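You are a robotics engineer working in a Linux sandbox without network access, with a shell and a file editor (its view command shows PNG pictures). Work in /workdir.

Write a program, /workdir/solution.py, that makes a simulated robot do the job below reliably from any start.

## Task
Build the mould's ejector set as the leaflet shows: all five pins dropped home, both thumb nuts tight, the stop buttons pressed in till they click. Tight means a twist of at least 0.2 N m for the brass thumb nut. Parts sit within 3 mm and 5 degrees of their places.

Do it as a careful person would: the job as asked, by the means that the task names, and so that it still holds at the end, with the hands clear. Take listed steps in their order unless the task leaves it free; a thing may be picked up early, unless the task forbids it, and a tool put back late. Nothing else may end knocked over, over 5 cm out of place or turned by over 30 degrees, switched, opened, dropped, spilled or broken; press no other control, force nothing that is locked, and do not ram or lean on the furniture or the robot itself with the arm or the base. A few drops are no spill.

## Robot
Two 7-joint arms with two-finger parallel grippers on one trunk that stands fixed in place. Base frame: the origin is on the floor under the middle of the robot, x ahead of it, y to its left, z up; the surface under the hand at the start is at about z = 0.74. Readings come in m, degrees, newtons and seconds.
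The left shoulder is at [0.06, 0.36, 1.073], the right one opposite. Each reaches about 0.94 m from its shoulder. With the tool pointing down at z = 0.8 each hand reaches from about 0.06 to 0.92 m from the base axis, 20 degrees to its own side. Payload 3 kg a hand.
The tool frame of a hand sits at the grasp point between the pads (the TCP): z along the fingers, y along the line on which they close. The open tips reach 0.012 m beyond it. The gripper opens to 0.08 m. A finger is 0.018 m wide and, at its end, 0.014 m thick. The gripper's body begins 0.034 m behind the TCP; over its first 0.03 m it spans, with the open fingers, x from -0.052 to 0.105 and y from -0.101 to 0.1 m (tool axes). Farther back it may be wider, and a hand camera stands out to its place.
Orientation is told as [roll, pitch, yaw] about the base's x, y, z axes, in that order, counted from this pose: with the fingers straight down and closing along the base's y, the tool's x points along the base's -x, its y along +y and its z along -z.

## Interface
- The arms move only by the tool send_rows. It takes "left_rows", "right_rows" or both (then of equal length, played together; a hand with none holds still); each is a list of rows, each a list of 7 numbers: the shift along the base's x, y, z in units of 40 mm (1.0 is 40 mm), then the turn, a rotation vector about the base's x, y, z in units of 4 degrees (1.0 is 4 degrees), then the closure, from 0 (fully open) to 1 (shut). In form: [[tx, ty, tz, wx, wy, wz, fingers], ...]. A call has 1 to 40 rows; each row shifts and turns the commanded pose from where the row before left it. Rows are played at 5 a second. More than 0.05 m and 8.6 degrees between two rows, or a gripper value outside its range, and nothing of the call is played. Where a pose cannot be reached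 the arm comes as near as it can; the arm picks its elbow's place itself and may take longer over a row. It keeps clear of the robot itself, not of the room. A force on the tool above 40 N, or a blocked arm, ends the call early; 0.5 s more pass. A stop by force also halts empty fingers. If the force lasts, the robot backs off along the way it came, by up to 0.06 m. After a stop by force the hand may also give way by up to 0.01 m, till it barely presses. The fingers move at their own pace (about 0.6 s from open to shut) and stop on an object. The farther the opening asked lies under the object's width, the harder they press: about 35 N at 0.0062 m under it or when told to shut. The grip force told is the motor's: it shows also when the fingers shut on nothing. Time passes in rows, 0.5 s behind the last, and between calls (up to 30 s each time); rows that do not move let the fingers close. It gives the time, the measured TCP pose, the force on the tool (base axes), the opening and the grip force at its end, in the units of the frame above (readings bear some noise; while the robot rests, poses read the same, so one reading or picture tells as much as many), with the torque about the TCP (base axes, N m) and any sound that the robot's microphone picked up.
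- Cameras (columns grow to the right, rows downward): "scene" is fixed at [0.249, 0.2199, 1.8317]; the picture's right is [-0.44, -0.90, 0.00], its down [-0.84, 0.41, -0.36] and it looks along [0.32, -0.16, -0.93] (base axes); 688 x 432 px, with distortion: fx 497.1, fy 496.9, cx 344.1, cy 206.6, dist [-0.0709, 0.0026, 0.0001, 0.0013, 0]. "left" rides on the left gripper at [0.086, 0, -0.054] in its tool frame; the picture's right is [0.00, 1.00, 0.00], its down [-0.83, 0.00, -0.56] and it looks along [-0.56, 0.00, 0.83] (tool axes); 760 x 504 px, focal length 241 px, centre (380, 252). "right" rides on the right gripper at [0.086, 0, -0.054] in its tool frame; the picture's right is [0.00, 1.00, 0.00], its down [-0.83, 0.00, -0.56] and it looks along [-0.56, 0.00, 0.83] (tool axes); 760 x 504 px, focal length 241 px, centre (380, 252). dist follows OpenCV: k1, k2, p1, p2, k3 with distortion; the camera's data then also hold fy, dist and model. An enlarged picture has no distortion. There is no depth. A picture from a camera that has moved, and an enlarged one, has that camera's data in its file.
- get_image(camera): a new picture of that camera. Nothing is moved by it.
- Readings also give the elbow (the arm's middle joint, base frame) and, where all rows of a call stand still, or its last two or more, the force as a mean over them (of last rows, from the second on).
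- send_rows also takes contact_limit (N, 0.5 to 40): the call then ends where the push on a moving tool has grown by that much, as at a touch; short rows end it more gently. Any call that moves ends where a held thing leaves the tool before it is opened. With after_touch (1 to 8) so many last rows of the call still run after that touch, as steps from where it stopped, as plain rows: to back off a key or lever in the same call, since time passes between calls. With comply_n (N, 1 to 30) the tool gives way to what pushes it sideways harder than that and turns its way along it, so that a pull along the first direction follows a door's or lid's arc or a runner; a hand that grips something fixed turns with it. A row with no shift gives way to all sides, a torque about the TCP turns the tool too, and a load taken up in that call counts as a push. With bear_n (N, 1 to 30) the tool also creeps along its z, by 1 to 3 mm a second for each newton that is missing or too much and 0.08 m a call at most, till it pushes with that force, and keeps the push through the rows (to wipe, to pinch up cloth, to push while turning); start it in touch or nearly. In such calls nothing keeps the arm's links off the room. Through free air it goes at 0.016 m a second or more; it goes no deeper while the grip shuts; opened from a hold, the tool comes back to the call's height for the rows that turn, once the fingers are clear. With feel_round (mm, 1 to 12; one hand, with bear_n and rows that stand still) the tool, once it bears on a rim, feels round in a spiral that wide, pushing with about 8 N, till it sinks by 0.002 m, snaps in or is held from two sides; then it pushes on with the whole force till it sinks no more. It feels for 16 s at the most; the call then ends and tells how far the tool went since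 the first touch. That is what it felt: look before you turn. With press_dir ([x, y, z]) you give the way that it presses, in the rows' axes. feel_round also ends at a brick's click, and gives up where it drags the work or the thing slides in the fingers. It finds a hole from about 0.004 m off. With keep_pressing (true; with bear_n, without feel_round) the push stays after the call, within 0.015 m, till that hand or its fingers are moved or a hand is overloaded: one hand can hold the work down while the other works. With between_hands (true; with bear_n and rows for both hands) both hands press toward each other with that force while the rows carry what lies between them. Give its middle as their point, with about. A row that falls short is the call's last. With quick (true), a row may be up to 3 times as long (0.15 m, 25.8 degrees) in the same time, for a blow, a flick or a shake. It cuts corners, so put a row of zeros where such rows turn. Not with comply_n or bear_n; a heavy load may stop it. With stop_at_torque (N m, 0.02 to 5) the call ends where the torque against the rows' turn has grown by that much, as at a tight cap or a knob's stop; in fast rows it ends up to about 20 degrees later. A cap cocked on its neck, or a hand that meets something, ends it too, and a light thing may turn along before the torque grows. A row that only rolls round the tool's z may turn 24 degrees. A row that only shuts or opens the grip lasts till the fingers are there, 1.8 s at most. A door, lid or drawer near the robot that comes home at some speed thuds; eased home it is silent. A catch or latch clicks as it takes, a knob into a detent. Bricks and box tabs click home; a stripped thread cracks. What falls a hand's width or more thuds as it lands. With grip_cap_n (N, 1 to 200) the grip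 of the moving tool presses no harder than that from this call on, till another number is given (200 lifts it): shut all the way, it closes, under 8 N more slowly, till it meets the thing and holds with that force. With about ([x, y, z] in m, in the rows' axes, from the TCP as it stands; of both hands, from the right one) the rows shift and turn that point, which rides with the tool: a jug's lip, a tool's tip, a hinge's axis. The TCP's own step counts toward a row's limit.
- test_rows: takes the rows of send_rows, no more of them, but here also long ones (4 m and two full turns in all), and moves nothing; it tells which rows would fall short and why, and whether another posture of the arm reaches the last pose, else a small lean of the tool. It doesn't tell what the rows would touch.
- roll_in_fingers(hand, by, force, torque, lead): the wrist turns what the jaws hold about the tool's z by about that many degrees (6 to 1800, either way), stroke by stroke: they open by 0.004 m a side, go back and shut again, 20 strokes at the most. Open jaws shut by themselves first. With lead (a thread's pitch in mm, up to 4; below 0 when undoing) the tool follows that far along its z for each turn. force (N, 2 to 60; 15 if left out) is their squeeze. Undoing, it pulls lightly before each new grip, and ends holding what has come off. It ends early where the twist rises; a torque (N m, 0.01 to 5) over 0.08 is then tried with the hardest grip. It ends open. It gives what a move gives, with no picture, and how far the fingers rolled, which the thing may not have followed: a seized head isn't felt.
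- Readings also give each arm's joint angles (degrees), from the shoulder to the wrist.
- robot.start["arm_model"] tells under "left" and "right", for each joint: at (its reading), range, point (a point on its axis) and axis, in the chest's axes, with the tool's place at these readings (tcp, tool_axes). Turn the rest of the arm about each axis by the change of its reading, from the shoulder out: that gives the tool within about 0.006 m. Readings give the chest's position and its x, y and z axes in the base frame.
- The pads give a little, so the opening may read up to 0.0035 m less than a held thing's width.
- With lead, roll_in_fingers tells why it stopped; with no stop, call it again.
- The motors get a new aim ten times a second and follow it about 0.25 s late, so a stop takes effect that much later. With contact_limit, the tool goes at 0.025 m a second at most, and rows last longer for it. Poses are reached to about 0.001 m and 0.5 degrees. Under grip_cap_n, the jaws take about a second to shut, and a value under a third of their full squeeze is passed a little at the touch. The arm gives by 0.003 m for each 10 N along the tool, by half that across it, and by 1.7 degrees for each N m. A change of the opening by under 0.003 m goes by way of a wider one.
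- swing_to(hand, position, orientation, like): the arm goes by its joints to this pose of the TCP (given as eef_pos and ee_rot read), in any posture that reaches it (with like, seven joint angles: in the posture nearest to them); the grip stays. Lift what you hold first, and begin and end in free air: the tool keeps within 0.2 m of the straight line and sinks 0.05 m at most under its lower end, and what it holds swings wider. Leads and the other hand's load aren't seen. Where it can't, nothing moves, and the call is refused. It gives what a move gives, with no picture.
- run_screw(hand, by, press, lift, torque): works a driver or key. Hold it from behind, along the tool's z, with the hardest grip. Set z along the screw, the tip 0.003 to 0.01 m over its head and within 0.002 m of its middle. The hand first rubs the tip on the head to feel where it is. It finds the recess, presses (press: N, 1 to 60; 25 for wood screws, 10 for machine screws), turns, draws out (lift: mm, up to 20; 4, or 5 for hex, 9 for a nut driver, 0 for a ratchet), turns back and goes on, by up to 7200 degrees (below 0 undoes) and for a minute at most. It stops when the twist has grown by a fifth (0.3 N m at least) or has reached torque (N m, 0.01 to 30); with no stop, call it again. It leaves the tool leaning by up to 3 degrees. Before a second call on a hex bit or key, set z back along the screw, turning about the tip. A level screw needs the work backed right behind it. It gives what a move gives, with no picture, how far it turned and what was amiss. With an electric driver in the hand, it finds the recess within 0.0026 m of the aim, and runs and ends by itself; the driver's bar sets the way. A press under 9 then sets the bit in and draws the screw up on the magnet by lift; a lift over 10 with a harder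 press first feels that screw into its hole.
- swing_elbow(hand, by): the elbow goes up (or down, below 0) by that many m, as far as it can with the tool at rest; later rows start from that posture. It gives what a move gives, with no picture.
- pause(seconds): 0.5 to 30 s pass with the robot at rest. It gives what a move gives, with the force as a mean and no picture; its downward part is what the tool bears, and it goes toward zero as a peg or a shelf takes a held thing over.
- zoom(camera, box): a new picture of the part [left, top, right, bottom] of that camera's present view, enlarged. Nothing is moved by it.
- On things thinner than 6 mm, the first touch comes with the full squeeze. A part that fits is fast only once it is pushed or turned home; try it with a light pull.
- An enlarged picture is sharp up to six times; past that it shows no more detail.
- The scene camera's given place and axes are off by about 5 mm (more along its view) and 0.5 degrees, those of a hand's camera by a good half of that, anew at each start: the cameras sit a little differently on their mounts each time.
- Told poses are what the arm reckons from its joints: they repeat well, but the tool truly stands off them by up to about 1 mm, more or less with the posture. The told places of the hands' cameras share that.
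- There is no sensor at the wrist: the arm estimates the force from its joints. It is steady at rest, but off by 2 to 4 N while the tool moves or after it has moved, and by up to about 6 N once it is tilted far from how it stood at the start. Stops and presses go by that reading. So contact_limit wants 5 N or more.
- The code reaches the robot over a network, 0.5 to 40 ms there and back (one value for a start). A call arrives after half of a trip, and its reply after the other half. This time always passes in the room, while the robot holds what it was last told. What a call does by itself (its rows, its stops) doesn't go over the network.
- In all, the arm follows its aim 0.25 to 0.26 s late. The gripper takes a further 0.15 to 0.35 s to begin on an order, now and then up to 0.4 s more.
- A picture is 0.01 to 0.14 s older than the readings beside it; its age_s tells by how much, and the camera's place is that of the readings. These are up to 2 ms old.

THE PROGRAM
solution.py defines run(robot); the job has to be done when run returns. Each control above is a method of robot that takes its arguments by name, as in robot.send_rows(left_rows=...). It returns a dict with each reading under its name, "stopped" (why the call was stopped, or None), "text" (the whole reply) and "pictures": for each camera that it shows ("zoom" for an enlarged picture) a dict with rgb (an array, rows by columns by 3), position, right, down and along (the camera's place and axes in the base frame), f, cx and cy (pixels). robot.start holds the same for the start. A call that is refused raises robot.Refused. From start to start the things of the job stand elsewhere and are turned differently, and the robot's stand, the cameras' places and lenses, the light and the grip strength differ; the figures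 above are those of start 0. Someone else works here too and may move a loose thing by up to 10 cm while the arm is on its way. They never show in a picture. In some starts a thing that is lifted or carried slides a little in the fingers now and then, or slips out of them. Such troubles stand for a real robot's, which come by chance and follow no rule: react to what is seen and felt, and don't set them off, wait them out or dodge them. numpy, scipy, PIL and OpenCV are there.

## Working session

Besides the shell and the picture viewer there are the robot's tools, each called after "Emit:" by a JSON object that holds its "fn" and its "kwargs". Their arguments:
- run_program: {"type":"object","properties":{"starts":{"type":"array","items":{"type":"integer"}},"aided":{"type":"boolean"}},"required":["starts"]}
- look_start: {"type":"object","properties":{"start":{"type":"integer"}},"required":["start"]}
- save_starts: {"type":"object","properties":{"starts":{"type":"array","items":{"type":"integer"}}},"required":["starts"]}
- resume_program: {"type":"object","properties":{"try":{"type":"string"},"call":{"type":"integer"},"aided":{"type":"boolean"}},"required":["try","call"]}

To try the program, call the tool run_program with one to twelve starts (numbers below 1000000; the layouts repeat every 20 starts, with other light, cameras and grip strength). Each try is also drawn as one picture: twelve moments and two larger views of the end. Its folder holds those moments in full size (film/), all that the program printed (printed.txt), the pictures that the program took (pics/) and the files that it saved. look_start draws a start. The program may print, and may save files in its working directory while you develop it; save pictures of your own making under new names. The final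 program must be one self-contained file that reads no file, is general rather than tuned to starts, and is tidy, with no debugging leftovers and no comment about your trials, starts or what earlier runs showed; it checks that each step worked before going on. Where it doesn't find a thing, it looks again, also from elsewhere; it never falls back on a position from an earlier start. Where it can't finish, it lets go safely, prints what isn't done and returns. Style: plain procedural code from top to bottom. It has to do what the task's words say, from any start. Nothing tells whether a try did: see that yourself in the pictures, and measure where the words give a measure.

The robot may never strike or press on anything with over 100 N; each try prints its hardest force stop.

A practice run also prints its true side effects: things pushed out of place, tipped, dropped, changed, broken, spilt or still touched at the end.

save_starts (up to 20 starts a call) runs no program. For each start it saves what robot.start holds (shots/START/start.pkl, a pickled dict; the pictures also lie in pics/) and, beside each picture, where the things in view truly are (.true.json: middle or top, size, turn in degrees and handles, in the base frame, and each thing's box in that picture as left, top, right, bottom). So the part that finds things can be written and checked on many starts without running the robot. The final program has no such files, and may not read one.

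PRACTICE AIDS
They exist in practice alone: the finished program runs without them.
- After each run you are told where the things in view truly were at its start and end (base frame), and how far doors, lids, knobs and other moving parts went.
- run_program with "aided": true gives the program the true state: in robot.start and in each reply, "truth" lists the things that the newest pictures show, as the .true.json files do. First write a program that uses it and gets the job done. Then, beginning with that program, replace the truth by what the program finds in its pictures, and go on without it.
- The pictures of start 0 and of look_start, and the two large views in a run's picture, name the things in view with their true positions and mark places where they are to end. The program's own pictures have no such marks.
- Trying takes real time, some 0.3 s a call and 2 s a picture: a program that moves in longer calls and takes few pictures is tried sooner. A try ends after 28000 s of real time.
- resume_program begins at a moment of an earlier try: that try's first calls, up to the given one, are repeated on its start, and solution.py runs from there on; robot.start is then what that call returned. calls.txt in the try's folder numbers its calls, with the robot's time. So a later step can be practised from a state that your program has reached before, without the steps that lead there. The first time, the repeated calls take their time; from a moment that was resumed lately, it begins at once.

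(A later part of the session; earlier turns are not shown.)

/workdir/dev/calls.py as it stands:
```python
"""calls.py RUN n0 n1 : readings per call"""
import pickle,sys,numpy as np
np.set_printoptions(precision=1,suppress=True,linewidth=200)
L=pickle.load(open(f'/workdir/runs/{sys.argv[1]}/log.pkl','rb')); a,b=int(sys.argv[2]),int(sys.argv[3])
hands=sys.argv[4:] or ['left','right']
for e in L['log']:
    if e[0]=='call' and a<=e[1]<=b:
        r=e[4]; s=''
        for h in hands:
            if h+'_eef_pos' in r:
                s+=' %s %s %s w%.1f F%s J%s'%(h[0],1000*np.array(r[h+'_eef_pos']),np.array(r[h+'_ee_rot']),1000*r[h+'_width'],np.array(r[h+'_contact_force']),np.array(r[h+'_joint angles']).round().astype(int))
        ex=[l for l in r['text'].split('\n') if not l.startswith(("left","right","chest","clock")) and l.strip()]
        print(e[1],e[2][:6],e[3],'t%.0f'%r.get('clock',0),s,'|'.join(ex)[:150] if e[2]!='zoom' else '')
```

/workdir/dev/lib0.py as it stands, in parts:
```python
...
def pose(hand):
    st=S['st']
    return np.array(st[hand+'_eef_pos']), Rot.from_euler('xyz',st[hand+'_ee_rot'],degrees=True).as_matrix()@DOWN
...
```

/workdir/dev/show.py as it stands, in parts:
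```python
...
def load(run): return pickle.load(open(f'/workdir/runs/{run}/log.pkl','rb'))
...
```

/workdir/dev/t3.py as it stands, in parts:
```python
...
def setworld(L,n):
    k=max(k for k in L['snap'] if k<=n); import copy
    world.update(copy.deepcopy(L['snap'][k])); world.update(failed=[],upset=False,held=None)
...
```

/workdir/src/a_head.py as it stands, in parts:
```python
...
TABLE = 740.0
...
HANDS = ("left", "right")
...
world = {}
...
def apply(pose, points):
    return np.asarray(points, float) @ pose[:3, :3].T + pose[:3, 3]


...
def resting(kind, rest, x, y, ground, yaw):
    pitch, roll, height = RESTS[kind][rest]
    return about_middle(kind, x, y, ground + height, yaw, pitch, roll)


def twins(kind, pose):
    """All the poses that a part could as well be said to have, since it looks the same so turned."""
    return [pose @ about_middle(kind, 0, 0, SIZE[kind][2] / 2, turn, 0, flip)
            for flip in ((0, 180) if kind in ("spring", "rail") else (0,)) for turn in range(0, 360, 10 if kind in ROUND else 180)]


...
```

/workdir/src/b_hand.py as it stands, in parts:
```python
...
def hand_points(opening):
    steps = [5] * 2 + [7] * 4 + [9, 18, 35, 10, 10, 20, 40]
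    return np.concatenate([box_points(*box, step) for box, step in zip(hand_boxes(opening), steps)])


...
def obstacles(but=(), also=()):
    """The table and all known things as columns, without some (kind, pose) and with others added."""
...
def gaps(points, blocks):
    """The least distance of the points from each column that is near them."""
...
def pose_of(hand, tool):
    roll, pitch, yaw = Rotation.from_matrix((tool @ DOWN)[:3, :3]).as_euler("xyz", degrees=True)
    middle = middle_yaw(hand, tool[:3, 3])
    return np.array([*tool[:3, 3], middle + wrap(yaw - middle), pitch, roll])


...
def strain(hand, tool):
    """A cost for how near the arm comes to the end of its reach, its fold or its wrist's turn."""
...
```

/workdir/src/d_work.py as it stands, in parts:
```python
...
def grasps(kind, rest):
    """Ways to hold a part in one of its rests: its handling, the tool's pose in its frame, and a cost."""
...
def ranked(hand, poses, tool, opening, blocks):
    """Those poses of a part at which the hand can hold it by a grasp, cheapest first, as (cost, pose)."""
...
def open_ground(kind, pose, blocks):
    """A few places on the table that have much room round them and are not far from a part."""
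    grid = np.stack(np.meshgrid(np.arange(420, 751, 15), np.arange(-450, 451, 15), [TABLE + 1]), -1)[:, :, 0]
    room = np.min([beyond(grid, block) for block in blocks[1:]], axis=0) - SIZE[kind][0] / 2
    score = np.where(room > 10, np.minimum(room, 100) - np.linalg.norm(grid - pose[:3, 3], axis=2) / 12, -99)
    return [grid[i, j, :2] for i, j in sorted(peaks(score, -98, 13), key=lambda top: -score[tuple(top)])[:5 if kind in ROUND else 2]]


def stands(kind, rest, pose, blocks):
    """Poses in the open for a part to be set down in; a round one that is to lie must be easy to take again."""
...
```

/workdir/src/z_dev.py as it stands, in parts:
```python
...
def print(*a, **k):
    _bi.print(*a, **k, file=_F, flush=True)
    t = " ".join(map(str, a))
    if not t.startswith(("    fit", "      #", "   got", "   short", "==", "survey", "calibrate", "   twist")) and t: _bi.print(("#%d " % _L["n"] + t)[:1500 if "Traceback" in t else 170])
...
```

```bash
cd /workdir; cat > dev/f.sh <<'E'
f() { awk -v a=$2 -v b=$3 '{ if (match($0,/#[0-9]+/)) n=substr($0,RSTART+1,RLENGTH-1)+0; if (n>=a && n<=b) print }' /workdir/runs/$1/detail.txt | sed -E 's/stops so far: [0-9]+, the hardest at [0-9]+ N( \| )?//; s/np.float64//g; s/array//g; s/; the commanded pose.*//; s/the force on the tool //' | grep -v -E "fit #[0-9]+ (rack|identify|green|examine)|send_rows *$" | cut -c1-200; }
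E
. dev/f.sh; f 033_start0 434 454; python3 dev/calls.py 033_start0 440 447 right | cut -c1-200; echo; f 033_start3 236 250; python3 dev/calls.py 033_start3 242 248 right | cut -c1-200; echo; python3 dev/calls.py 033_start8 335 341 right | cut -c1-250; python3 - <<'E'
import pickle
L=pickle.load(open('/workdir/runs/033_start8/log.pkl','rb'))
for e in L['log']:
    if e[0]=='call' and 336<=e[1]<=340: print(e[1],e[2],[l for l in e[4]['text'].split('\n') if not l.startswith(('left','chest','right_ft','right_w','right_g','right_c'))])
E
```

```text
   found #434 [('on_head', ([ 540., -114.,  789.]))]
    fit #436 button [0. 0. 0.] [0. 0. 0.] share 0.00 [ 540.1 -114.   798. ] 0.1s
   got plan #436 button right rest on_head [ 540. -114.  789.] cost 84 aside
    fit #439 button [-0.4   0.59  0.  ] [ 0.  0. -0.] share 1.00 [ 539.7 -113.4  798. ] 0.1s
   got #443 right [ 527.3 -116.4  822.5  195.    48.1    0.2] w 9.0
      #446 send_rows stopped in row 2 (right hand): passed its limit at 40 N (the readings are from after the stop)
Trying again: the right hand did not get to its place
      #453 send_rows stopped in row 14 (right hand): changed by as much as was asked
   short 20.0 True [-0.1, 1.2, 3.4]
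      #454 send_rows the right tool went since the first touch: [-0.0002, 0.003, -0.023] | stopped in row 3 (right hand): it sank and bears again, or is held from two sides
   short -3.0 True [-0.2, 0.7, 0.8]
440 send_r {} t834  r [ 527.5 -117.   816.1] [  -0.3   48.  -165.3] w31.0 F[ 0.  -0.1  1. ] J[ -29   35   52  138 -148   38  -46] 
441 send_r {'contact_limit': 8} t835  r [ 527.6 -117.   797.7] [   0.4   48.1 -164.8] w31.0 F[ 0.2 -0.7  0.5] J[ -27   38   50  137 -150   40  -46] 
442 send_r {} t836  r [ 527.  -116.3  798. ] [   0.3   48.1 -164.8] w9.0 F[-0.1  1.7  1.8] J[ -27   38   50  137 -150   40  -46] 
443 send_r {} t838  r [ 527.3 -116.4  822.5] [   0.2   48.1 -165. ] w9.0 F[-0.4  1.2  1.1] J[ -29   34   52  138 -147   37  -46] 
444 test_r {} t0  every row is in reach
445 send_r {} t843  r [408.1 269.4 788.4] [  -0.1   48.6 -165. ] w9.0 F[ 0.7 -1.8 32.5] J[  27   62   48   97 -116   63  -59] 
446 send_r {} t844  r [407.3 267.5 778.4] [  -0.1   48.4 -165. ] w8.6 F[-0.9 -0.8  1.6] J[  28   63   47   97 -117   62  -59] stops so far: 1, the hardest at 40 N|stopped in row 2 (right hand): the fo
447 test_r {} t0  every row is in reach

    fit #241 nut [ 0.1  -0.64  0.  ] [0. 0. 0.] share 0.80 [615.7 -49.3 867. ] 0.1s
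   twist check nut [ 0.1  -0.64  0.  ] 0.8 True
== nut (-27, 0, 867.0)  #241 t=361
    fit #243 nut [-2.25 -0.58  0.  ] [0.   0.   0.09] share 0.54 [493.  -58.4 755. ] 0.1s
   got plan #243 nut right rest on_head [493. -58. 748.] cost 21 aside
    fit #246 nut [ 0.83 -0.46  0.  ] [0.   0.   0.01] share 0.98 [493.8 -58.9 755. ] 0.1s
      #247 send_rows stopped in row 2 (right hand): passed its limit at 40 N (the readings are from after the stop)
      #248 send_rows stopped in row 3 (right hand): changed by as much as was asked
Trying again: the fingers did not get hold of the nut
242 send_r {} t367  r [495.5 -56.8 955.6] [ -0.1  -0.3 139.9] w41.8 F[-0.4 -0.3  1.3] J[  16    6   19  130   -2   44 -103] 
243 zoom {'camera': 'right', 'box': [88, 0, 682, 394]} t0  
244 test_r {} t0  every row is in reach
245 send_r {} t370  r [489.8 -56.  784.7] [  0.3  52.1 140.1] w42.8 F[-2.5 -1.8 -0.7] J[ 45  33   3 124 -76  56 -29] 
246 zoom {'camera': 'right', 'box': [300, 294, 473, 408]} t0  
247 send_r {} t372  r [491.1 -56.3 779.9] [ -0.3  51.9 139.8] w42.8 F[-2.4 -1.1  0.6] J[ 45  34   3 124 -76  56 -28] stops so far: 1, the hardest at 40 N|stopped in row 2 (right hand): the force on th
248 send_r {'contact_limit': 8} t373  r [491.1 -56.2 779.3] [ -0.9  51.7 139.3] w42.8 F[-2.8 -2.4  0.9] J[ 45  34   3 124 -77  55 -28] stops so far: 1, the hardest at 40 N|stopped in row 3 (right hand

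335 send_r {} t628  r [ 604.2 -437.4  781.4] [-0.1 35.  75.9] w14.8 F[-0.4 -1.4 -2.4] J[-10  35  10 116 -53  53 -35] 
336 test_r {} t0  every row is in reach
337 send_r {} t633  r [592.8 -36.9 978.2] [ -0.5 -54.9  30.3] w14.8 F[ 1.  -0.3  0.9] J[ 22  19  12 138  10 -32 -10] 
338 zoom {'camera': 'right', 'box': [223, 0, 550, 217]} t0  
339 send_r {} t635  r [594.  -37.3 970.2] [ -0.4 -54.8  29.8] w14.8 F[ 0.3 -0.5  2.1] J[ 41  20  -9 138   0 -33   3] 
340 send_r {} t636  r [594.3 -36.7 965.1] [ -0.1 -54.4  29.6] w14.8 F[ 1.2 -0.6  0.8] J[ 40  20  -9 138   0 -33   4] 
341 test_r {} t0  every row is in reach
336 test_rows ['every row is in reach']
337 send_rows ['clock: 633.3', 'right_eef_pos: [0.5928, -0.0369, 0.9782]', 'right_ee_rot: [-0.5, -54.9, 30.3]', 'right_joint angles: [21.8, 18.9, 12.5, 138.4, 10.4, -32.4, -10.2]', 'right_elbow: [0.2189, -0.277, 1.3458]', "right joints allow a turn about the tool's z of: [140.0, -230.0]"]
338 zoom ['2.32 times; it has an f, cx and cy of its own']
339 send_rows ['clock: 634.9', 'right_eef_pos: [0.594, -0.0373, 0.9702]', 'right_ee_rot: [-0.4, -54.8, 29.8]', 'right_joint angles: [40.6, 19.9, -9.4, 138.4, 0.4, -32.8, 3.4]', 'right_elbow: [0.208, -0.2499, 1.342]', 'right hand out of reach, approached as far as the arm can: row 1 (row 1: joint 6 at its end (1 is at the shoulder); short by 0.019 m and 0.0 degrees)', "right joints allow a turn about the tool's z of: [130.0, -220.0]"]
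340 send_rows ['clock: 635.6', 'right_eef_pos: [0.5943, -0.0367, 0.9651]', 'right_ee_rot: [-0.1, -54.4, 29.6]', 'right_joint angles: [40.4, 20.5, -9.1, 138.1, 0.2, -32.7, 3.7]', 'right_elbow: [0.2109, -0.249, 1.3401]', 'right hand out of reach, approached as far as the arm can: row 1 (row 1: joint 6 at its end (1 is at the shoulder); short by 0.019 m and 0.0 degrees)', "right joints allow a turn about the tool's z of: [130.0, -220.0]"]
```

```bash
cd /workdir/dev; cat > t28.py <<'E'
from t3 import *
L=load('033_start3'); setworld(L,395); world['reading']=[e[4] for e in L['log'] if e[0]=='call' and e[1]==395][0]; world['failed']=L['snap'][395]['failed']
print(len(world['failed']),{k:len(v) for k,v in world['things'].items()})
p=resting('nut','on_head',436,-30,TABLE,0); B=obstacles()
print(open_ground('nut',p,B)); S=stands('nut','tipping',p,B); print(len(S))
g=grasps('nut','on_head')[0]
for h in HANDS: print(h,[round(c) for c,_ in ranked(h,twins('nut',p),g['tool'],g['wide'],B)][:5],[round(c) for c,_ in ranked(h,S,g['tool'],g['loose'],B)][:5])
for s in S[::len(S)//12]:
    t=s@g['tool']; print(pose_of('right',t).round(),gaps(apply(t,hand_points(g['loose'])),B).round(1)[:3],[round(strain(h,t),1) for h in HANDS])
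E
OMP_NUM_THREADS=1 python3 t28.py; sed -n 1,3p ../runs/033_start0/calls.txt; grep -n "^445\|^ *445" ../runs/033_start0/calls.txt | cut -c1-200
```

```text
1 {'core': 1, 'rack': 1, 'red': 0, 'green': 0, 'rail': 0, 'spring': 0, 'nut': 0, 'pin': 0, 'sprue': 0, 'button': 0, 'leaflet': 1}
[array([435., -30.]), array([ 750., -150.])]
16
left [13, 13, 14, 14, 14] []
right [10, 11, 11, 11, 11] []
[436. -38. 759. 100. -28.   0.] [ 4.2 -7.2 99. ] [inf, 0.0]
[439. -37. 759. 120. -28.   0.] [ 4.2 -7.2 99. ] [inf, 0.0]
[441. -35. 759. 140. -28.   0.] [  4.2 -23.5  47. ] [np.float64(3.7), 0.0]
[442. -33. 759. 160. -28.   0.] [  4.2 -32.4  46.7] [np.float64(0.4), 0.0]
[443. -30. 759. 180. -28.   0.] [  4.2 -31.7  40.1] [0.0, 0.0]
[442. -27. 759. 200. -28.   0.] [  4.2 -16.8  44.2] [0.0, np.float64(0.9)]
[441. -25. 759. 220. -28.   0.] [ 4.2 -7.2 54.9] [0.0, np.float64(5.0)]
[439. -23. 759. 240. -28.   0.] [ 4.2 -4.4 99. ] [0.0, inf]
[437. -39. 751. 100.  48. 180.] [-223.8  -26.1   99. ] [inf, 0.0]
[440. -38. 751. 120.  48. 180.] [-223.8  -45.5   68.6] [inf, 0.0]
[442. -36. 751. 140.  48. 180.] [-223.8  -61.6   33. ] [inf, 0.0]
[444. -33. 751. 160.  48. 180.] [-223.8  -65.7   27.8] [inf, np.float64(8.6)]
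[444. -30. 751. 180.  48. 180.] [-223.8  -64.2    0.5] [inf, inf]
[ 444.  -27.  751.  200.   48. -180.] [-223.8  -49.3    6.7] [inf, inf]
[442. -24. 751. 220.  48. 180.] [-223.8  -42.3   32.5] [np.float64(0.5), inf]
[440. -22. 751. 240.  48. 180.] [-223.8  -14.2   46. ] [0.0, inf]
1 2.6 s send_rows
2 4.5 s send_rows
3 4.5 s get_image
445:445 843.0 s send_rows
```

```bash
cd /workdir; cat > solution.py <<'E'
def run(robot):
    for c in ("scene", "left", "right"):
        r = robot.get_image(camera=c)
    print(r["text"][:600])
    print([(t["name"], t["centre"]) for t in r.get("truth", [])])
E
```

```text
(no output)
```

Emit:
{"fn": "resume_program", "kwargs": {"try": "033_start0", "call": 445, "aided": true}}

```text
start 0: the program ran to its end; ended at 843 s after 3 calls; force stops 0; side effects: mould puller is still touched; picture: runs/034_start0/film.png
truly, at the start (base frame, m): mould core plate middle [0.511, 0.082, 0.803], turned 122.0 degrees; ejector pin middle [0.566, -0.092, 0.79], turned -81.0 degrees; ejector pin middle [0.573, -0.142, 0.79], turned -81.0 degrees; ejector pin middle [0.581, -0.191, 0.79], turned -81.0 degrees; ejector pin middle [0.588, -0.241, 0.79], turned -81.0 degrees; bronze sprue pin middle [0.518, -0.115, 0.79], turned -81.0 degrees; die spring middle [0.683, -0.048, 0.755], turned 60.0 degrees; spacer rail middle [0.503, 0.483, 0.771], turned -62.0 degrees; die spring middle [0.703, -0.101, 0.755], turned -18.0 degrees; spacer rail middle [0.715, 0.192, 0.771], turned -27.0 degrees; red retainer plate middle [0.498, 0.258, 0.757], turned -8.0 degrees; green back plate middle [0.682, 0.388, 0.746], turned 94.0 degrees; brass thumb nut middle [0.724, 0.082, 0.747], turned -55.0 degrees; black stop button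 middle [0.528, -0.179, 0.78], turned -81.0 degrees; brass thumb nut middle [0.666, -0.326, 0.747], turned -84.0 degrees; black stop button middle [0.536, -0.233, 0.78], turned -81.0 degrees
truly, at the end (base frame, m): mould core plate middle [0.511, 0.082, 0.803], turned 122.0 degrees; ejector pin middle [0.565, -0.094, 0.79], turned -81.0 degrees; ejector pin middle [0.573, -0.144, 0.79], turned -81.0 degrees; ejector pin middle [0.581, -0.193, 0.79], turned -81.0 degrees; ejector pin middle [0.589, -0.243, 0.79], turned -81.0 degrees; bronze sprue pin middle [0.4, 0.267, 0.784], turned -83.0 degrees; spacer rail middle [0.503, 0.483, 0.771], turned -62.0 degrees; die spring middle [0.474, 0.142, 0.828], turned -6.0 degrees; spacer rail middle [0.715, 0.192, 0.771], turned -26.0 degrees; red retainer plate middle [0.511, 0.082, 0.86], turned -58.0 degrees; green back plate middle [0.511, 0.082, 0.861], turned 122.0 degrees; brass thumb nut middle [0.604, 0.096, 0.747], turned -54.0 degrees; black stop button middle [0.621, -0.111, 0.749], turned -127.0 degrees; brass thumb nut middle [0.497, 0.105, 0.874], turned -114.0 degrees; black stop button middle [0.487, 0.153, 0.867], turned 15.0 degrees
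taken
[('mould core plate', [0.511, 0.082, 0.803]), ('ejector pin', [0.565, -0.094, 0.79]), ('ejector pin', [0.573, -0.144, 0.79]), ('ejector pin', [0.581, -0.193, 0.79]), ('ejector pin', [0.589, -0.243, 0.79]), ('bronze sprue pin', [0.4, 0.267, 0.784]), ('spacer rail', [0.503, 0.483, 0.771]), ('die spring', [0.474, 0.142, 0.828]), ('spacer rail', [0.715, 0.192, 0.771]), ('red retainer plate', [0.511, 0.082, 0.86]), ('green back plate', [0.511, 0.082, 0.861]), ('brass thumb nut', [0.604, 0.096, 0.747]), ('black stop button', [0.621, -0.111, 0.749]), ('brass thumb nut', [0.497, 0.105, 0.874]), ('black stop button', [0.487, 0.153, 0.867])]
```

```bash
cd /workdir; ls; wc -l src/*.py; cat src/a_head.py
```

```text
__pycache__
dev
pics
runs
shots
solution.py
src
src_v1
src_v2
src_v3
start0
  174 src/a_head.py
  329 src/b_hand.py
  614 src/c_see.py
  592 src/d_work.py
   91 src/z_dev.py
 1800 total
"""Builds the mould's ejector set: springs, red plate, pins, green plate, nuts, buttons, rails.

Lengths are in millimetres and angles in degrees. A part's frame lies at the middle of its
underside as it stands in the finished set, with x along its length. A hand's pose is
(x, y, z, yaw, pitch, roll), with the yaw counted on past 180 degrees as the wrist turns.
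"""
import functools
import itertools
import re

import cv2
import numpy as np
from scipy.optimize import least_squares
from scipy.spatial.transform import Rotation

TABLE = 740.0
TABLE_LOW, TABLE_HIGH = np.array([150, -700]), np.array([1000, 700])
CORE_TOP = TABLE + 73
RED_TOP = CORE_TOP + 42
GREEN_TOP = RED_TOP + 12
POST_TOP = CORE_TOP + 53
STUD_TOP = RED_TOP + 23
RACK_TOP = TABLE + 40
NUT_TURN = 6 * 360.0

# Places on the core plate and on the pin block, in their own frames.
POSTS = [(70, 0), (-70, 0)]
STUDS = [(27, 0), (-27, 0)]
PIN_HOLES = [(40, 17), (40, -17), (-40, 17), (-40, -17)]
BUTTON_HOLES = [(73, -16.5), (-73, 16.5)]
RAIL_LINES = [(0, 55), (0, -55)]
DOWELS = [(55, 55), (-55, 55), (55, -55), (-55, -55)]
RACK_SLOTS = {"pin": [(-75, 25), (-25, 25), (25, 25), (75, 25)],
              "sprue": [(-60, -25)], "button": [(5, -25), (60, -25)]}

# Length, width and height of the things on the table.
SIZE = {"core": (190, 132, 73), "rack": (200, 96, 40), "red": (170, 54, 12), "green": (170, 54, 12),
        "rail": (150, 18, 62), "spring": (20, 20, 30), "nut": (25, 25, 15),
        "pin": (14, 14, 88), "sprue": (16, 16, 88), "button": (16, 16, 18), "leaflet": (420, 193, 265)}
ROUND = ("spring", "nut", "pin", "sprue", "button")
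PINS = ("pin", "sprue")
PAINTED = ("spring", "red", "green")
FREE_STANDING = ("core", "rack", "red", "green", "rail", "spring", "nut")

# A nut or a button is a round head on a thinner foot: radius, bottom and top of each.
HEADED = {"nut": [(7, 0, 5), (12.5, 5, 15)], "button": [(3, 0, 9), (8, 9, 18)]}

# The build in the leaflet's order: each part and where its frame ends up on the core plate.
STEPS = ([("spring", (x, y, CORE_TOP)) for x, y in POSTS] + [("red", (0, 0, RED_TOP - 12))]
         + [("pin", (x, y, RED_TOP - 88)) for x, y in PIN_HOLES] + [("sprue", (0, 0, RED_TOP - 88))]
         + [("green", (0, 0, RED_TOP))] + [("nut", (x, y, GREEN_TOP)) for x, y in STUDS]
         + [("button", (x, y, GREEN_TOP - 9)) for x, y in BUTTON_HOLES]
         + [("rail", (x, y, CORE_TOP)) for x, y in RAIL_LINES])

# For each part: height of the grasp point over its frame, width held, opening to pick and to let go,
# the part that it is aimed by, how far over its seat it first meets its guide and is let go,
# and by how much the hand may stop short of that with the part in.
HANDLING = {"spring": dict(height=28, width=20, wide=38, loose=30, guide="core", entry=53, drop=0, slack=12),
            "red": dict(height=29, width=60, wide=78, loose=72, guide="core", entry=23, drop=0, slack=3),
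            "pin": dict(height=73.5, width=8, wide=26, loose=22, guide="red", entry=88, drop=30, slack=5),
            "sprue": dict(height=73.5, width=10, wide=28, loose=23, guide="red", entry=88, drop=30, slack=5),
            "green": dict(height=15, width=54, wide=76, loose=66, guide="red", entry=23, drop=0, slack=3),
            "nut": dict(height=17, width=25, wide=42, loose=36, guide="green", entry=11, drop=6, slack=2.5),
            "button": dict(height=23.5, width=16, wide=32, loose=26, guide="green", entry=9, drop=0, slack=6),
            "rail": dict(height=61, width=18, wide=40, loose=25, guide="core", entry=14, drop=0, slack=3)}

# The ways in which a thing may rest on something flat: pitch, roll, height of its middle.
# A part that is let go "tipping" falls on to its side.
RESTS = {kind: {"upright": (0, 0, height / 2)} for kind, (_, _, height) in SIZE.items()}
RESTS["spring"].update(lying=(90, 0, 10))
RESTS["rail"].update(lying=(0, 90, 9), on_end=(90, 0, 75))
RESTS["nut"].update(lying=(90, 0, 12.5), leaning=(41, 0, 10.1), on_head=(180, 0, 7.5), tipping=(100, 0, 13.6))
RESTS["button"].update(lying=(90, 0, 8), leaning=(57, 0, 6.7), on_head=(180, 0, 9), tipping=(108, 0, 10.4))

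# Ways to take a part that has fallen over and to turn it: how far from its middle and, with the
# fingertips, over the ground the hand goes; the hand's yaw and pitch; the width held; and how far
# over its seat the part is then let go (None: it has to be set down and taken anew).
FALLEN = {("spring", "lying"): [(3, 1.5, 0, 45, 20, 10), (3, 1.5, 0, 35, 20, 10), (3, 1.5, 180, -24, 20, 10)],
          ("rail", "lying"): [(8, 2, 0, 35, 62, None), (6, 2, 180, -24, 62, None), (0, 2, 0, 0, 62, None)],
          ("rail", "on_end"): [(27, 66, 0, pitch, 18, None) for pitch in (45, 52, 59)] + [(0, 134, 0, 0, 18, None)],
          ("nut", "lying"): [(6, 2, 0, 45, 25, 6), (6, 2, 0, 35, 25, 6), (5, 2, 180, -24, 25, 6)],
          ("nut", "leaning"): [(5, 3, 0, 35, 25, 6), (3, 4, 0, 20, 25, 6), (3, 4, 180, -20, 25, 6)],
          ("nut", "on_head"): [(4, 1.5, 0, 52, 25, None)],
          ("button", "lying"): [(11, 1.5, 0, 45, 16, 5), (10, 1.5, 0, 35, 16, 5), (9, 1.5, 180, -24, 16, 5)],
          ("button", "leaning"): [(9, 1.5, 0, 45, 16, 3), (7, 1.5, 0, 24, 16, 5), (7, 1.5, 180, -24, 16, 5)],
          ("button", "on_head"): [(4.5, 1.5, 0, 48, 16, None)]}

HANDS = ("left", "right")
SIDE = {"left": 1, "right": -1}
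DOWN = np.diag([-1.0, 1.0, -1.0, 1.0])
CAMERA_AT = np.array([86.0, 0.0, -54.0])
CAMERA_AXES = np.array([[0, 1, 0], [-0.8266, 0, -0.5628], [-0.5628, 0, 0.8266]])
LENS = {"f": 241.0, "cx": 380.0, "cy": 252.0}

world = {}


class Trouble(Exception):
    """A step cannot be finished."""


class Mishap(Exception):
    """One attempt at a step failed; it can be tried again."""


# ---------------------------------------------------------------- frames

def frame(x, y, z, yaw=0.0, pitch=0.0, roll=0.0):
    out = np.eye(4)
    out[:3, :3] = Rotation.from_euler("xyz", [roll, pitch, yaw], degrees=True).as_matrix()
    out[:3, 3] = x, y, z
    return out


def apply(pose, points):
    return np.asarray(points, float) @ pose[:3, :3].T + pose[:3, 3]


def inverse(pose):
    return np.linalg.inv(pose)


def heading(pose):
    return np.degrees(np.arctan2(pose[1, 0], pose[0, 0]))


def wrap(angle, period=360.0):
    return (angle + period / 2) % period - period / 2


def distance(a, b):
    return float(np.hypot(a[0] - b[0], a[1] - b[1]))


def compass(count):
    """So many directions all round, as columns."""
    angles = np.arange(count) * 2 * np.pi / count
    return np.array([np.cos(angles), np.sin(angles)])


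def corners(low, high):
    return np.array(list(itertools.product(*zip(low, high))), float)


def middle_of(kind, pose):
    return apply(pose, (0, 0, SIZE[kind][2] / 2))


def about_middle(kind, x, y, z, yaw=0.0, pitch=0.0, roll=0.0):
    """The pose of a part that has its middle at x, y, z."""
    return frame(x, y, z, yaw, pitch, roll) @ frame(0, 0, -SIZE[kind][2] / 2)


def resting(kind, rest, x, y, ground, yaw):
    pitch, roll, height = RESTS[kind][rest]
    return about_middle(kind, x, y, ground + height, yaw, pitch, roll)


def twins(kind, pose):
    """All the poses that a part could as well be said to have, since it looks the same so turned."""
    return [pose @ about_middle(kind, 0, 0, SIZE[kind][2] / 2, turn, 0, flip)
            for flip in ((0, 180) if kind in ("spring", "rail") else (0,)) for turn in range(0, 360, 10 if kind in ROUND else 180)]


def rest_of(kind, pose):
    """Which of a part's rests a pose is nearest to."""
    ups = np.array([twin[2, :3] for twin in twins(kind, pose)])
    return max(RESTS[kind], key=lambda rest: (ups @ resting(kind, rest, 0, 0, 0, 0)[2, :3]).max())


def upright(pose):
    return pose[2, 2] > 0.9995
```

```bash
cd /workdir; cat src/b_hand.py
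```

```text
# ---------------------------------------------------------------- the hand and what is in its way

def hand_boxes(opening):
    """The hand as boxes in the tool's frame: pads, fingers, body, plug, camera and wrist."""
    half = opening / 2
    fingers = [(9, 14, -5, 12), (10.5, 19, -13, -5), (10.5, 25, -34, -13)]
    boxes = [((-x, min(s * half, s * (half + y)), z0), (x, max(s * half, s * (half + y)), z1))
             for x, y, z0, z1 in fingers for s in (-1, 1)]
    return boxes + [((-22, -103, -50), (22, 103, -34)), ((-27, -103, -70), (27, 103, -50)),
                    ((-32, -103, -125), (32, 103, -70)), ((-52, -18, -82), (-27, 18, -44)),
                    ((72, -16, -84), (112, 16, -46)), ((27, -16, -100), (72, 16, -60)),
                    ((-55, -55, -290), (55, 55, -105))]


def box_points(low, high, step):
    """Points on the surface of a box."""
    axes = [np.linspace(a, b, int(np.ceil((b - a) / step)) + 1) for a, b in zip(low, high)]
    grid = np.stack(np.meshgrid(*axes), -1).reshape(-1, 3)
    return grid[(np.isclose(grid, low) | np.isclose(grid, high)).any(1)]


@functools.lru_cache(maxsize=64)
def hand_points(opening):
    steps = [5] * 2 + [7] * 4 + [9, 18, 35, 10, 10, 20, 40]
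    return np.concatenate([box_points(*box, step) for box, step in zip(hand_boxes(opening), steps)])


def bounds(kind):
    length, width, height = SIZE[kind]
    return (-length / 2, -width / 2, 0), (length / 2, width / 2, height)


def around(kind, pose, margin=0):
    """The corners of a thing's box, grown sideways by a margin."""
    low, high = bounds(kind)
    return apply(pose, corners(np.subtract(low, (margin, margin, 0)), np.add(high, (margin, margin, 0))))


def summit(kind, pose):
    return around(kind, pose)[:, 2].max() + (STUD_TOP - RED_TOP if kind == "red" else 0)


def columns(kind, pose):
    """A thing as upright columns: x, y, yaw, half length, half width, corner radius, top."""
    length, width, height = SIZE[kind]
    if not upright(pose):
        middle, (a, b), yaw = cv2.minAreaRect(around(kind, pose)[:, :2].astype(np.float32))
        return [(*middle, yaw, a / 2, b / 2, 0, summit(kind, pose))]
    parts = [(0, 0, 0, 0, length / 2, height) if kind in ROUND else (0, 0, length / 2, width / 2, 0, height)]
    if kind == "leaflet":
        parts = [(0, 0, 214, 102 * (1 - k / 10), 0, 27 * (k + 1)) for k in range(10)]
    if kind == "core":
        parts += [(x, y, 0, 0, 5, POST_TOP - TABLE) for x, y in POSTS] + [(x, y, 0, 0, 4, 87) for x, y in DOWELS]
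    if kind == "red":
        parts += [(x, y, 0, 0, 3, 35) for x, y in STUDS]
    return [(*apply(pose, (x, y, 0))[:2], heading(pose), a, b, r, pose[2, 3] + top) for x, y, a, b, r, top in parts]


def in_slot(kind, slot):
    return world["things"]["rack"][0] @ frame(*slot, 31 if kind == "button" else 6)


def loose(kind):
    """The poses of the parts of a kind that still wait to be built in."""
    racked = world["racked"].get(kind, []) if world["things"]["rack"] else []
    return world["things"][kind] + [in_slot(kind, slot) for slot in racked]


def movables():
    """The loose parts that the hands may move about the table, as (kind, pose)."""
    return [(kind, pose) for kind in FREE_STANDING[2:] for pose in loose(kind)]


def wanted(kind):
    """How many things of a kind should lie about."""
    if kind in ("core", "rack"):
        return 1
    return sum(step[0] == kind and step not in world["built"] for step in STEPS)


def slot_under(kind, pose):
    """The slot of the pin block that a part stands in, if any."""
    slots = RACK_SLOTS.get(kind, []) if world["things"]["rack"] and abs(pose[2, 2]) > 0.9995 else []
    return next((slot for slot in slots if distance(in_slot(kind, slot)[:, 3], pose[:, 3]) < 5), None)


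def forget(kind, pose):
    """Strikes a part off the list of those that lie about."""
    world["things"][kind] = [other for other in world["things"][kind] if not same_place(kind, other, pose)]
    if slot_under(kind, pose) in world["racked"].get(kind, []):
        world["racked"][kind].remove(slot_under(kind, pose))


def remember(kind, pose):
    forget(kind, pose)
    if slot_under(kind, pose):
        world["racked"][kind].append(slot_under(kind, pose))
    else:
        world["things"][kind].append(pose)


def same_place(kind, a, b):
    return np.linalg.norm(middle_of(kind, a) - middle_of(kind, b)) < 15


def seat(place):
    return world["things"]["core"][0] @ frame(place[0], place[1], place[2] - TABLE)


def bodies():
    """Every thing known to be on the table or in the set, as (kind, pose)."""
    return ([(kind, pose) for kind in SIZE for pose in loose(kind)]
            + [(kind, seat(place)) for kind, place in world["built"]])


def obstacles(but=(), also=()):
    """The table and all known things as columns, without some (kind, pose) and with others added."""
    found = [(500, 0, 0, 2000, 2000, 0, TABLE)]
    for kind, pose in bodies() + list(also):
        if not any(name == kind and same_place(kind, pose, other) for name, other in but):
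            found += columns(kind, pose)
    return np.array(found, float)


def beyond(points, block):
    """How far each point is from a column; below zero inside it."""
    x, y, yaw, a, b, radius, top = block
    cos, sin = np.cos(np.radians(yaw)), np.sin(np.radians(yaw))
    dx, dy, over = points[..., 0] - x, points[..., 1] - y, points[..., 2] - top
    u, v = abs(dx * cos + dy * sin) - a, abs(dy * cos - dx * sin) - b
    side = np.hypot(np.maximum(u, 0), np.maximum(v, 0)) + np.minimum(np.maximum(u, v), 0) - radius
    return np.hypot(np.maximum(side, 0), np.maximum(over, 0)) + np.minimum(np.maximum(side, over), 0)


def gaps(points, blocks):
    """The least distance of the points from each column that is near them."""
    result = np.full(len(blocks), 99.0)
    reach = np.hypot(blocks[:, 3], blocks[:, 4]) + blocks[:, 5] + 30
    low, high = points.min(0), points.max(0)
    near = ((blocks[:, :2] > low[:2] - reach[:, None]) & (blocks[:, :2] < high[:2] + reach[:, None])).all(1)
    for i in np.flatnonzero(near & (blocks[:, 6] > low[2] - 30)):
        result[i] = beyond(points[points[:, 2] < blocks[i, 6] + 30], blocks[i]).min()
    return result


def ground_at(point, blocks):
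    """The height of the highest column under a point."""
    return blocks[gaps(np.array([[point[0], point[1], TABLE - 1]]), blocks) < 0, 6].max()


def middle_yaw(hand, point):
    """The yaw at which the last wrist joint is in the middle of its range."""
    return np.degrees(np.arctan2(point[1] - 360 * SIDE[hand], point[0] - 60)) - 45 * SIDE[hand]


def pose_of(hand, tool):
    roll, pitch, yaw = Rotation.from_matrix((tool @ DOWN)[:3, :3]).as_euler("xyz", degrees=True)
    middle = middle_yaw(hand, tool[:3, 3])
    return np.array([*tool[:3, 3], middle + wrap(yaw - middle), pitch, roll])


def tool_of(pose):
    return frame(*pose) @ DOWN


def lean(tool):
    return np.degrees(np.arccos(np.clip(-tool[2, 2], -1, 1)))


def strain(hand, tool):
    """A cost for how near the arm comes to the end of its reach, its fold or its wrist's turn."""
    wrist = apply(tool, (0, 0, -207)) - (60, 360 * SIDE[hand], 1073)
    along = wrist @ tool[:3, 2]
    stretch = np.hypot(np.sqrt(max(wrist @ wrist - along ** 2, 0)) - 88, along)
    twist = abs(pose_of(hand, tool)[3] - middle_yaw(hand, tool[:3, 3]))
    fold = np.hypot(wrist[0], wrist[1]) - 88 * abs(tool[2, 2])
    if stretch > 716 or twist > 145 or fold < 195:
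        return np.inf
    return (max(stretch - 660, 0) / 15) ** 2 + (max(twist - 100, 0) / 15) ** 2 + (max(230 - fold, 0) / 8) ** 2


def pose_cost(hand, tool, points, blocks):
    """A cost for a pose of the hand: infinite if it cannot be taken, small if there is room all round."""
    cost = strain(hand, tool) if lean(tool) < 70 else np.inf
    if cost == np.inf:
        return cost
    room = gaps(apply(tool, points), blocks)
    failures = sum(name == hand and distance(tool[:, 3], other[:, 3]) < 20 and np.trace(tool[:3, :3].T @ other[:3, :3]) > 2.85
                   for name, other in world["failed"])
    return np.inf if room.min() < 1 else cost + lean(tool) / 5 + 25 * failures + (np.maximum(14 - room[1:], 0) ** 2).sum() / 6


# ---------------------------------------------------------------- moving

def tool_now(hand):
    reading = world["reading"]
    roll, pitch, yaw = reading[hand + "_ee_rot"]
    return tool_of([*(1000 * np.array(reading[hand + "_eef_pos"])), yaw, pitch, roll])


def pose_now(hand):
    return pose_of(hand, tool_now(hand))


def opening_now(hand):
    return 1000 * world["reading"][hand + "_width"]


def rows_along(hand, poses, step, turn):
    """Rows that lead through the poses in straight lines, with a short rest at each."""
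    rows, closure = [], world["closure"][hand]
    for a, b in zip(poses, poses[1:]):
        count = int(np.ceil(max(np.linalg.norm(b[:3] - a[:3]) / step, abs(b[3:] - a[3:]).sum() / turn, 1e-3)))
        tools = [tool_of(a + (b - a) * k / count) for k in range(count + 1)]
        for last, tool in zip(tools, tools[1:]):
            spin = Rotation.from_matrix(tool[:3, :3] @ last[:3, :3].T).as_rotvec(degrees=True)
            rows.append([*((tool[:3, 3] - last[:3, 3]) / 40).tolist(), *(spin / 4).tolist(), closure])
        rows.append([0.0] * 6 + [closure])
    return rows


def play(hand, rows, **options):
    """Sends rows; says whether they ran to their end. A part that leaves the fingers is a mishap."""
    for first in range(0, len(rows), 40):
        before = tool_now(hand)[:3, 3]
        reply = world["robot"].send_rows(**{hand + "_rows": rows[first:first + 40]}, **options)
        world["reading"] = reply
        world["heard"] += re.findall(r"snap|click|pop", " ".join(re.findall(r"heard:.*", reply["text"])))
        held = world["held"]
        if held and held["hand"] == hand and ("left the tool" in reply["text"] or opening_now(hand) < held["least"] - 1):
            world["held"], world["lost_at"] = None, (tool_now(hand)[:3, 3] + before) / 2
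            raise Mishap("the %s slipped out of the fingers" % held["kind"])
        if reply["stopped"]:
            return False
    return True


def stay(hand, count, **options):
    return play(hand, [[0.0] * 6 + [world["closure"][hand]]] * count, **options)


def glide(hand, *poses, step=36, turn=8, **options):
    return play(hand, rows_along(hand, [pose_now(hand), *poses], step, turn), **options)


def raised(pose, z):
    return np.array([pose[0], pose[1], z, *pose[3:]])


def set_opening(hand, opening):
    world["closure"][hand] = float(np.clip(1 - opening / 80, 0, 1))
    stay(hand, 2)


def settle(hand, pose, tip=(0, 0, 0), within=0.3):
    """Nudges the hand until a point that rides with it is where this pose puts it."""
    for _ in range(5):
        now = pose_now(hand)
        miss = apply(tool_of(pose), tip) - apply(tool_now(hand), tip)
        if np.hypot(miss[0], miss[1]) < within:
            break
        glide(hand, now + [*(0.7 * miss), *(0.5 * (pose - now)[3:] * (abs(pose - now)[3:] > 0.3))])


def carried_points(hand):
    points = hand_points(round(max(opening_now(hand), 80 * (1 - world["closure"][hand]))))
    held = world["held"]
    if held and held["hand"] == hand:
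        points = np.r_[points, apply(held["grip"], box_points(*bounds(held["kind"]), 9))]
    return points


def route(hand, start, goal):
    """Poses that lead up, across over everything in the way, and down to the goal."""
    points, blocks = carried_points(hand), obstacles()
    if distance(start, goal) > 120:
        blocks[0, 6] += SIZE["rail"][2]  # a loose part may have been put in the way
    count = int(max(distance(start, goal) / 15, abs(goal - start)[3:].sum() / 8)) + 2
    need = np.minimum(14, 4 + np.minimum(np.arange(count), np.arange(count)[::-1]) * 4)
    for z in np.arange(min(start[2], goal[2]), 1300, 15):
        up, over_goal = raised(start, max(z, start[2])), raised(goal, max(z, goal[2]))
        across = np.linspace(up, over_goal, count)
        if all(gaps(apply(tool_of(pose), points), blocks).min() >= least for pose, least in zip(across, need)):
            break
    return [up] * int(z > start[2]) + [over_goal] * int(z > goal[2]) + [goal]


def clear_of_all(hand, pose):
    """The pose, raised till the hand and what it holds have room."""
    points, blocks = carried_points(hand), obstacles()
    while gaps(apply(tool_of(pose), points), blocks).min() < 10:
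        pose = raised(pose, pose[2] + 5)
    return pose


def park(hand):
    goal = np.array([430, 520 * SIDE[hand], 1080, 0, 0, 0], float)
    glide(hand, *route(hand, pose_now(hand), goal))


def change_to(hand):
    """Gets the other hand out of this one's way."""
    if world["busy"] != hand:
        park(world["busy"])
        world["busy"] = hand


def head_for(hand, goal):
    """Takes a hand through free air toward a pose; says whether it got there."""
    change_to(hand)
    glide(hand, *route(hand, pose_now(hand), goal))
    miss = abs(pose_now(hand) - goal)
    return miss[:3].max() < 4 and miss[3:].max() < 2


def travel(hand, goal):
    if not (head_for(hand, goal) or head_for(hand, goal)):
        world["failed"].append((hand, tool_of(goal)))
        raise Mishap("the %s hand did not get to its place" % hand)


def in_reach(hand, tool):
    """Asks the robot whether the hand can go from where it is to over this pose and down to it."""
    change_to(hand)
    pose = pose_of(hand, tool)
    rows = [row for row in rows_along(hand, [pose_now(hand), raised(pose, pose[2] + 70), pose], 150, 30) if any(row[:6])]
    return "fall short" not in world["robot"].test_rows(**{hand + "_rows": rows})["text"]
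```

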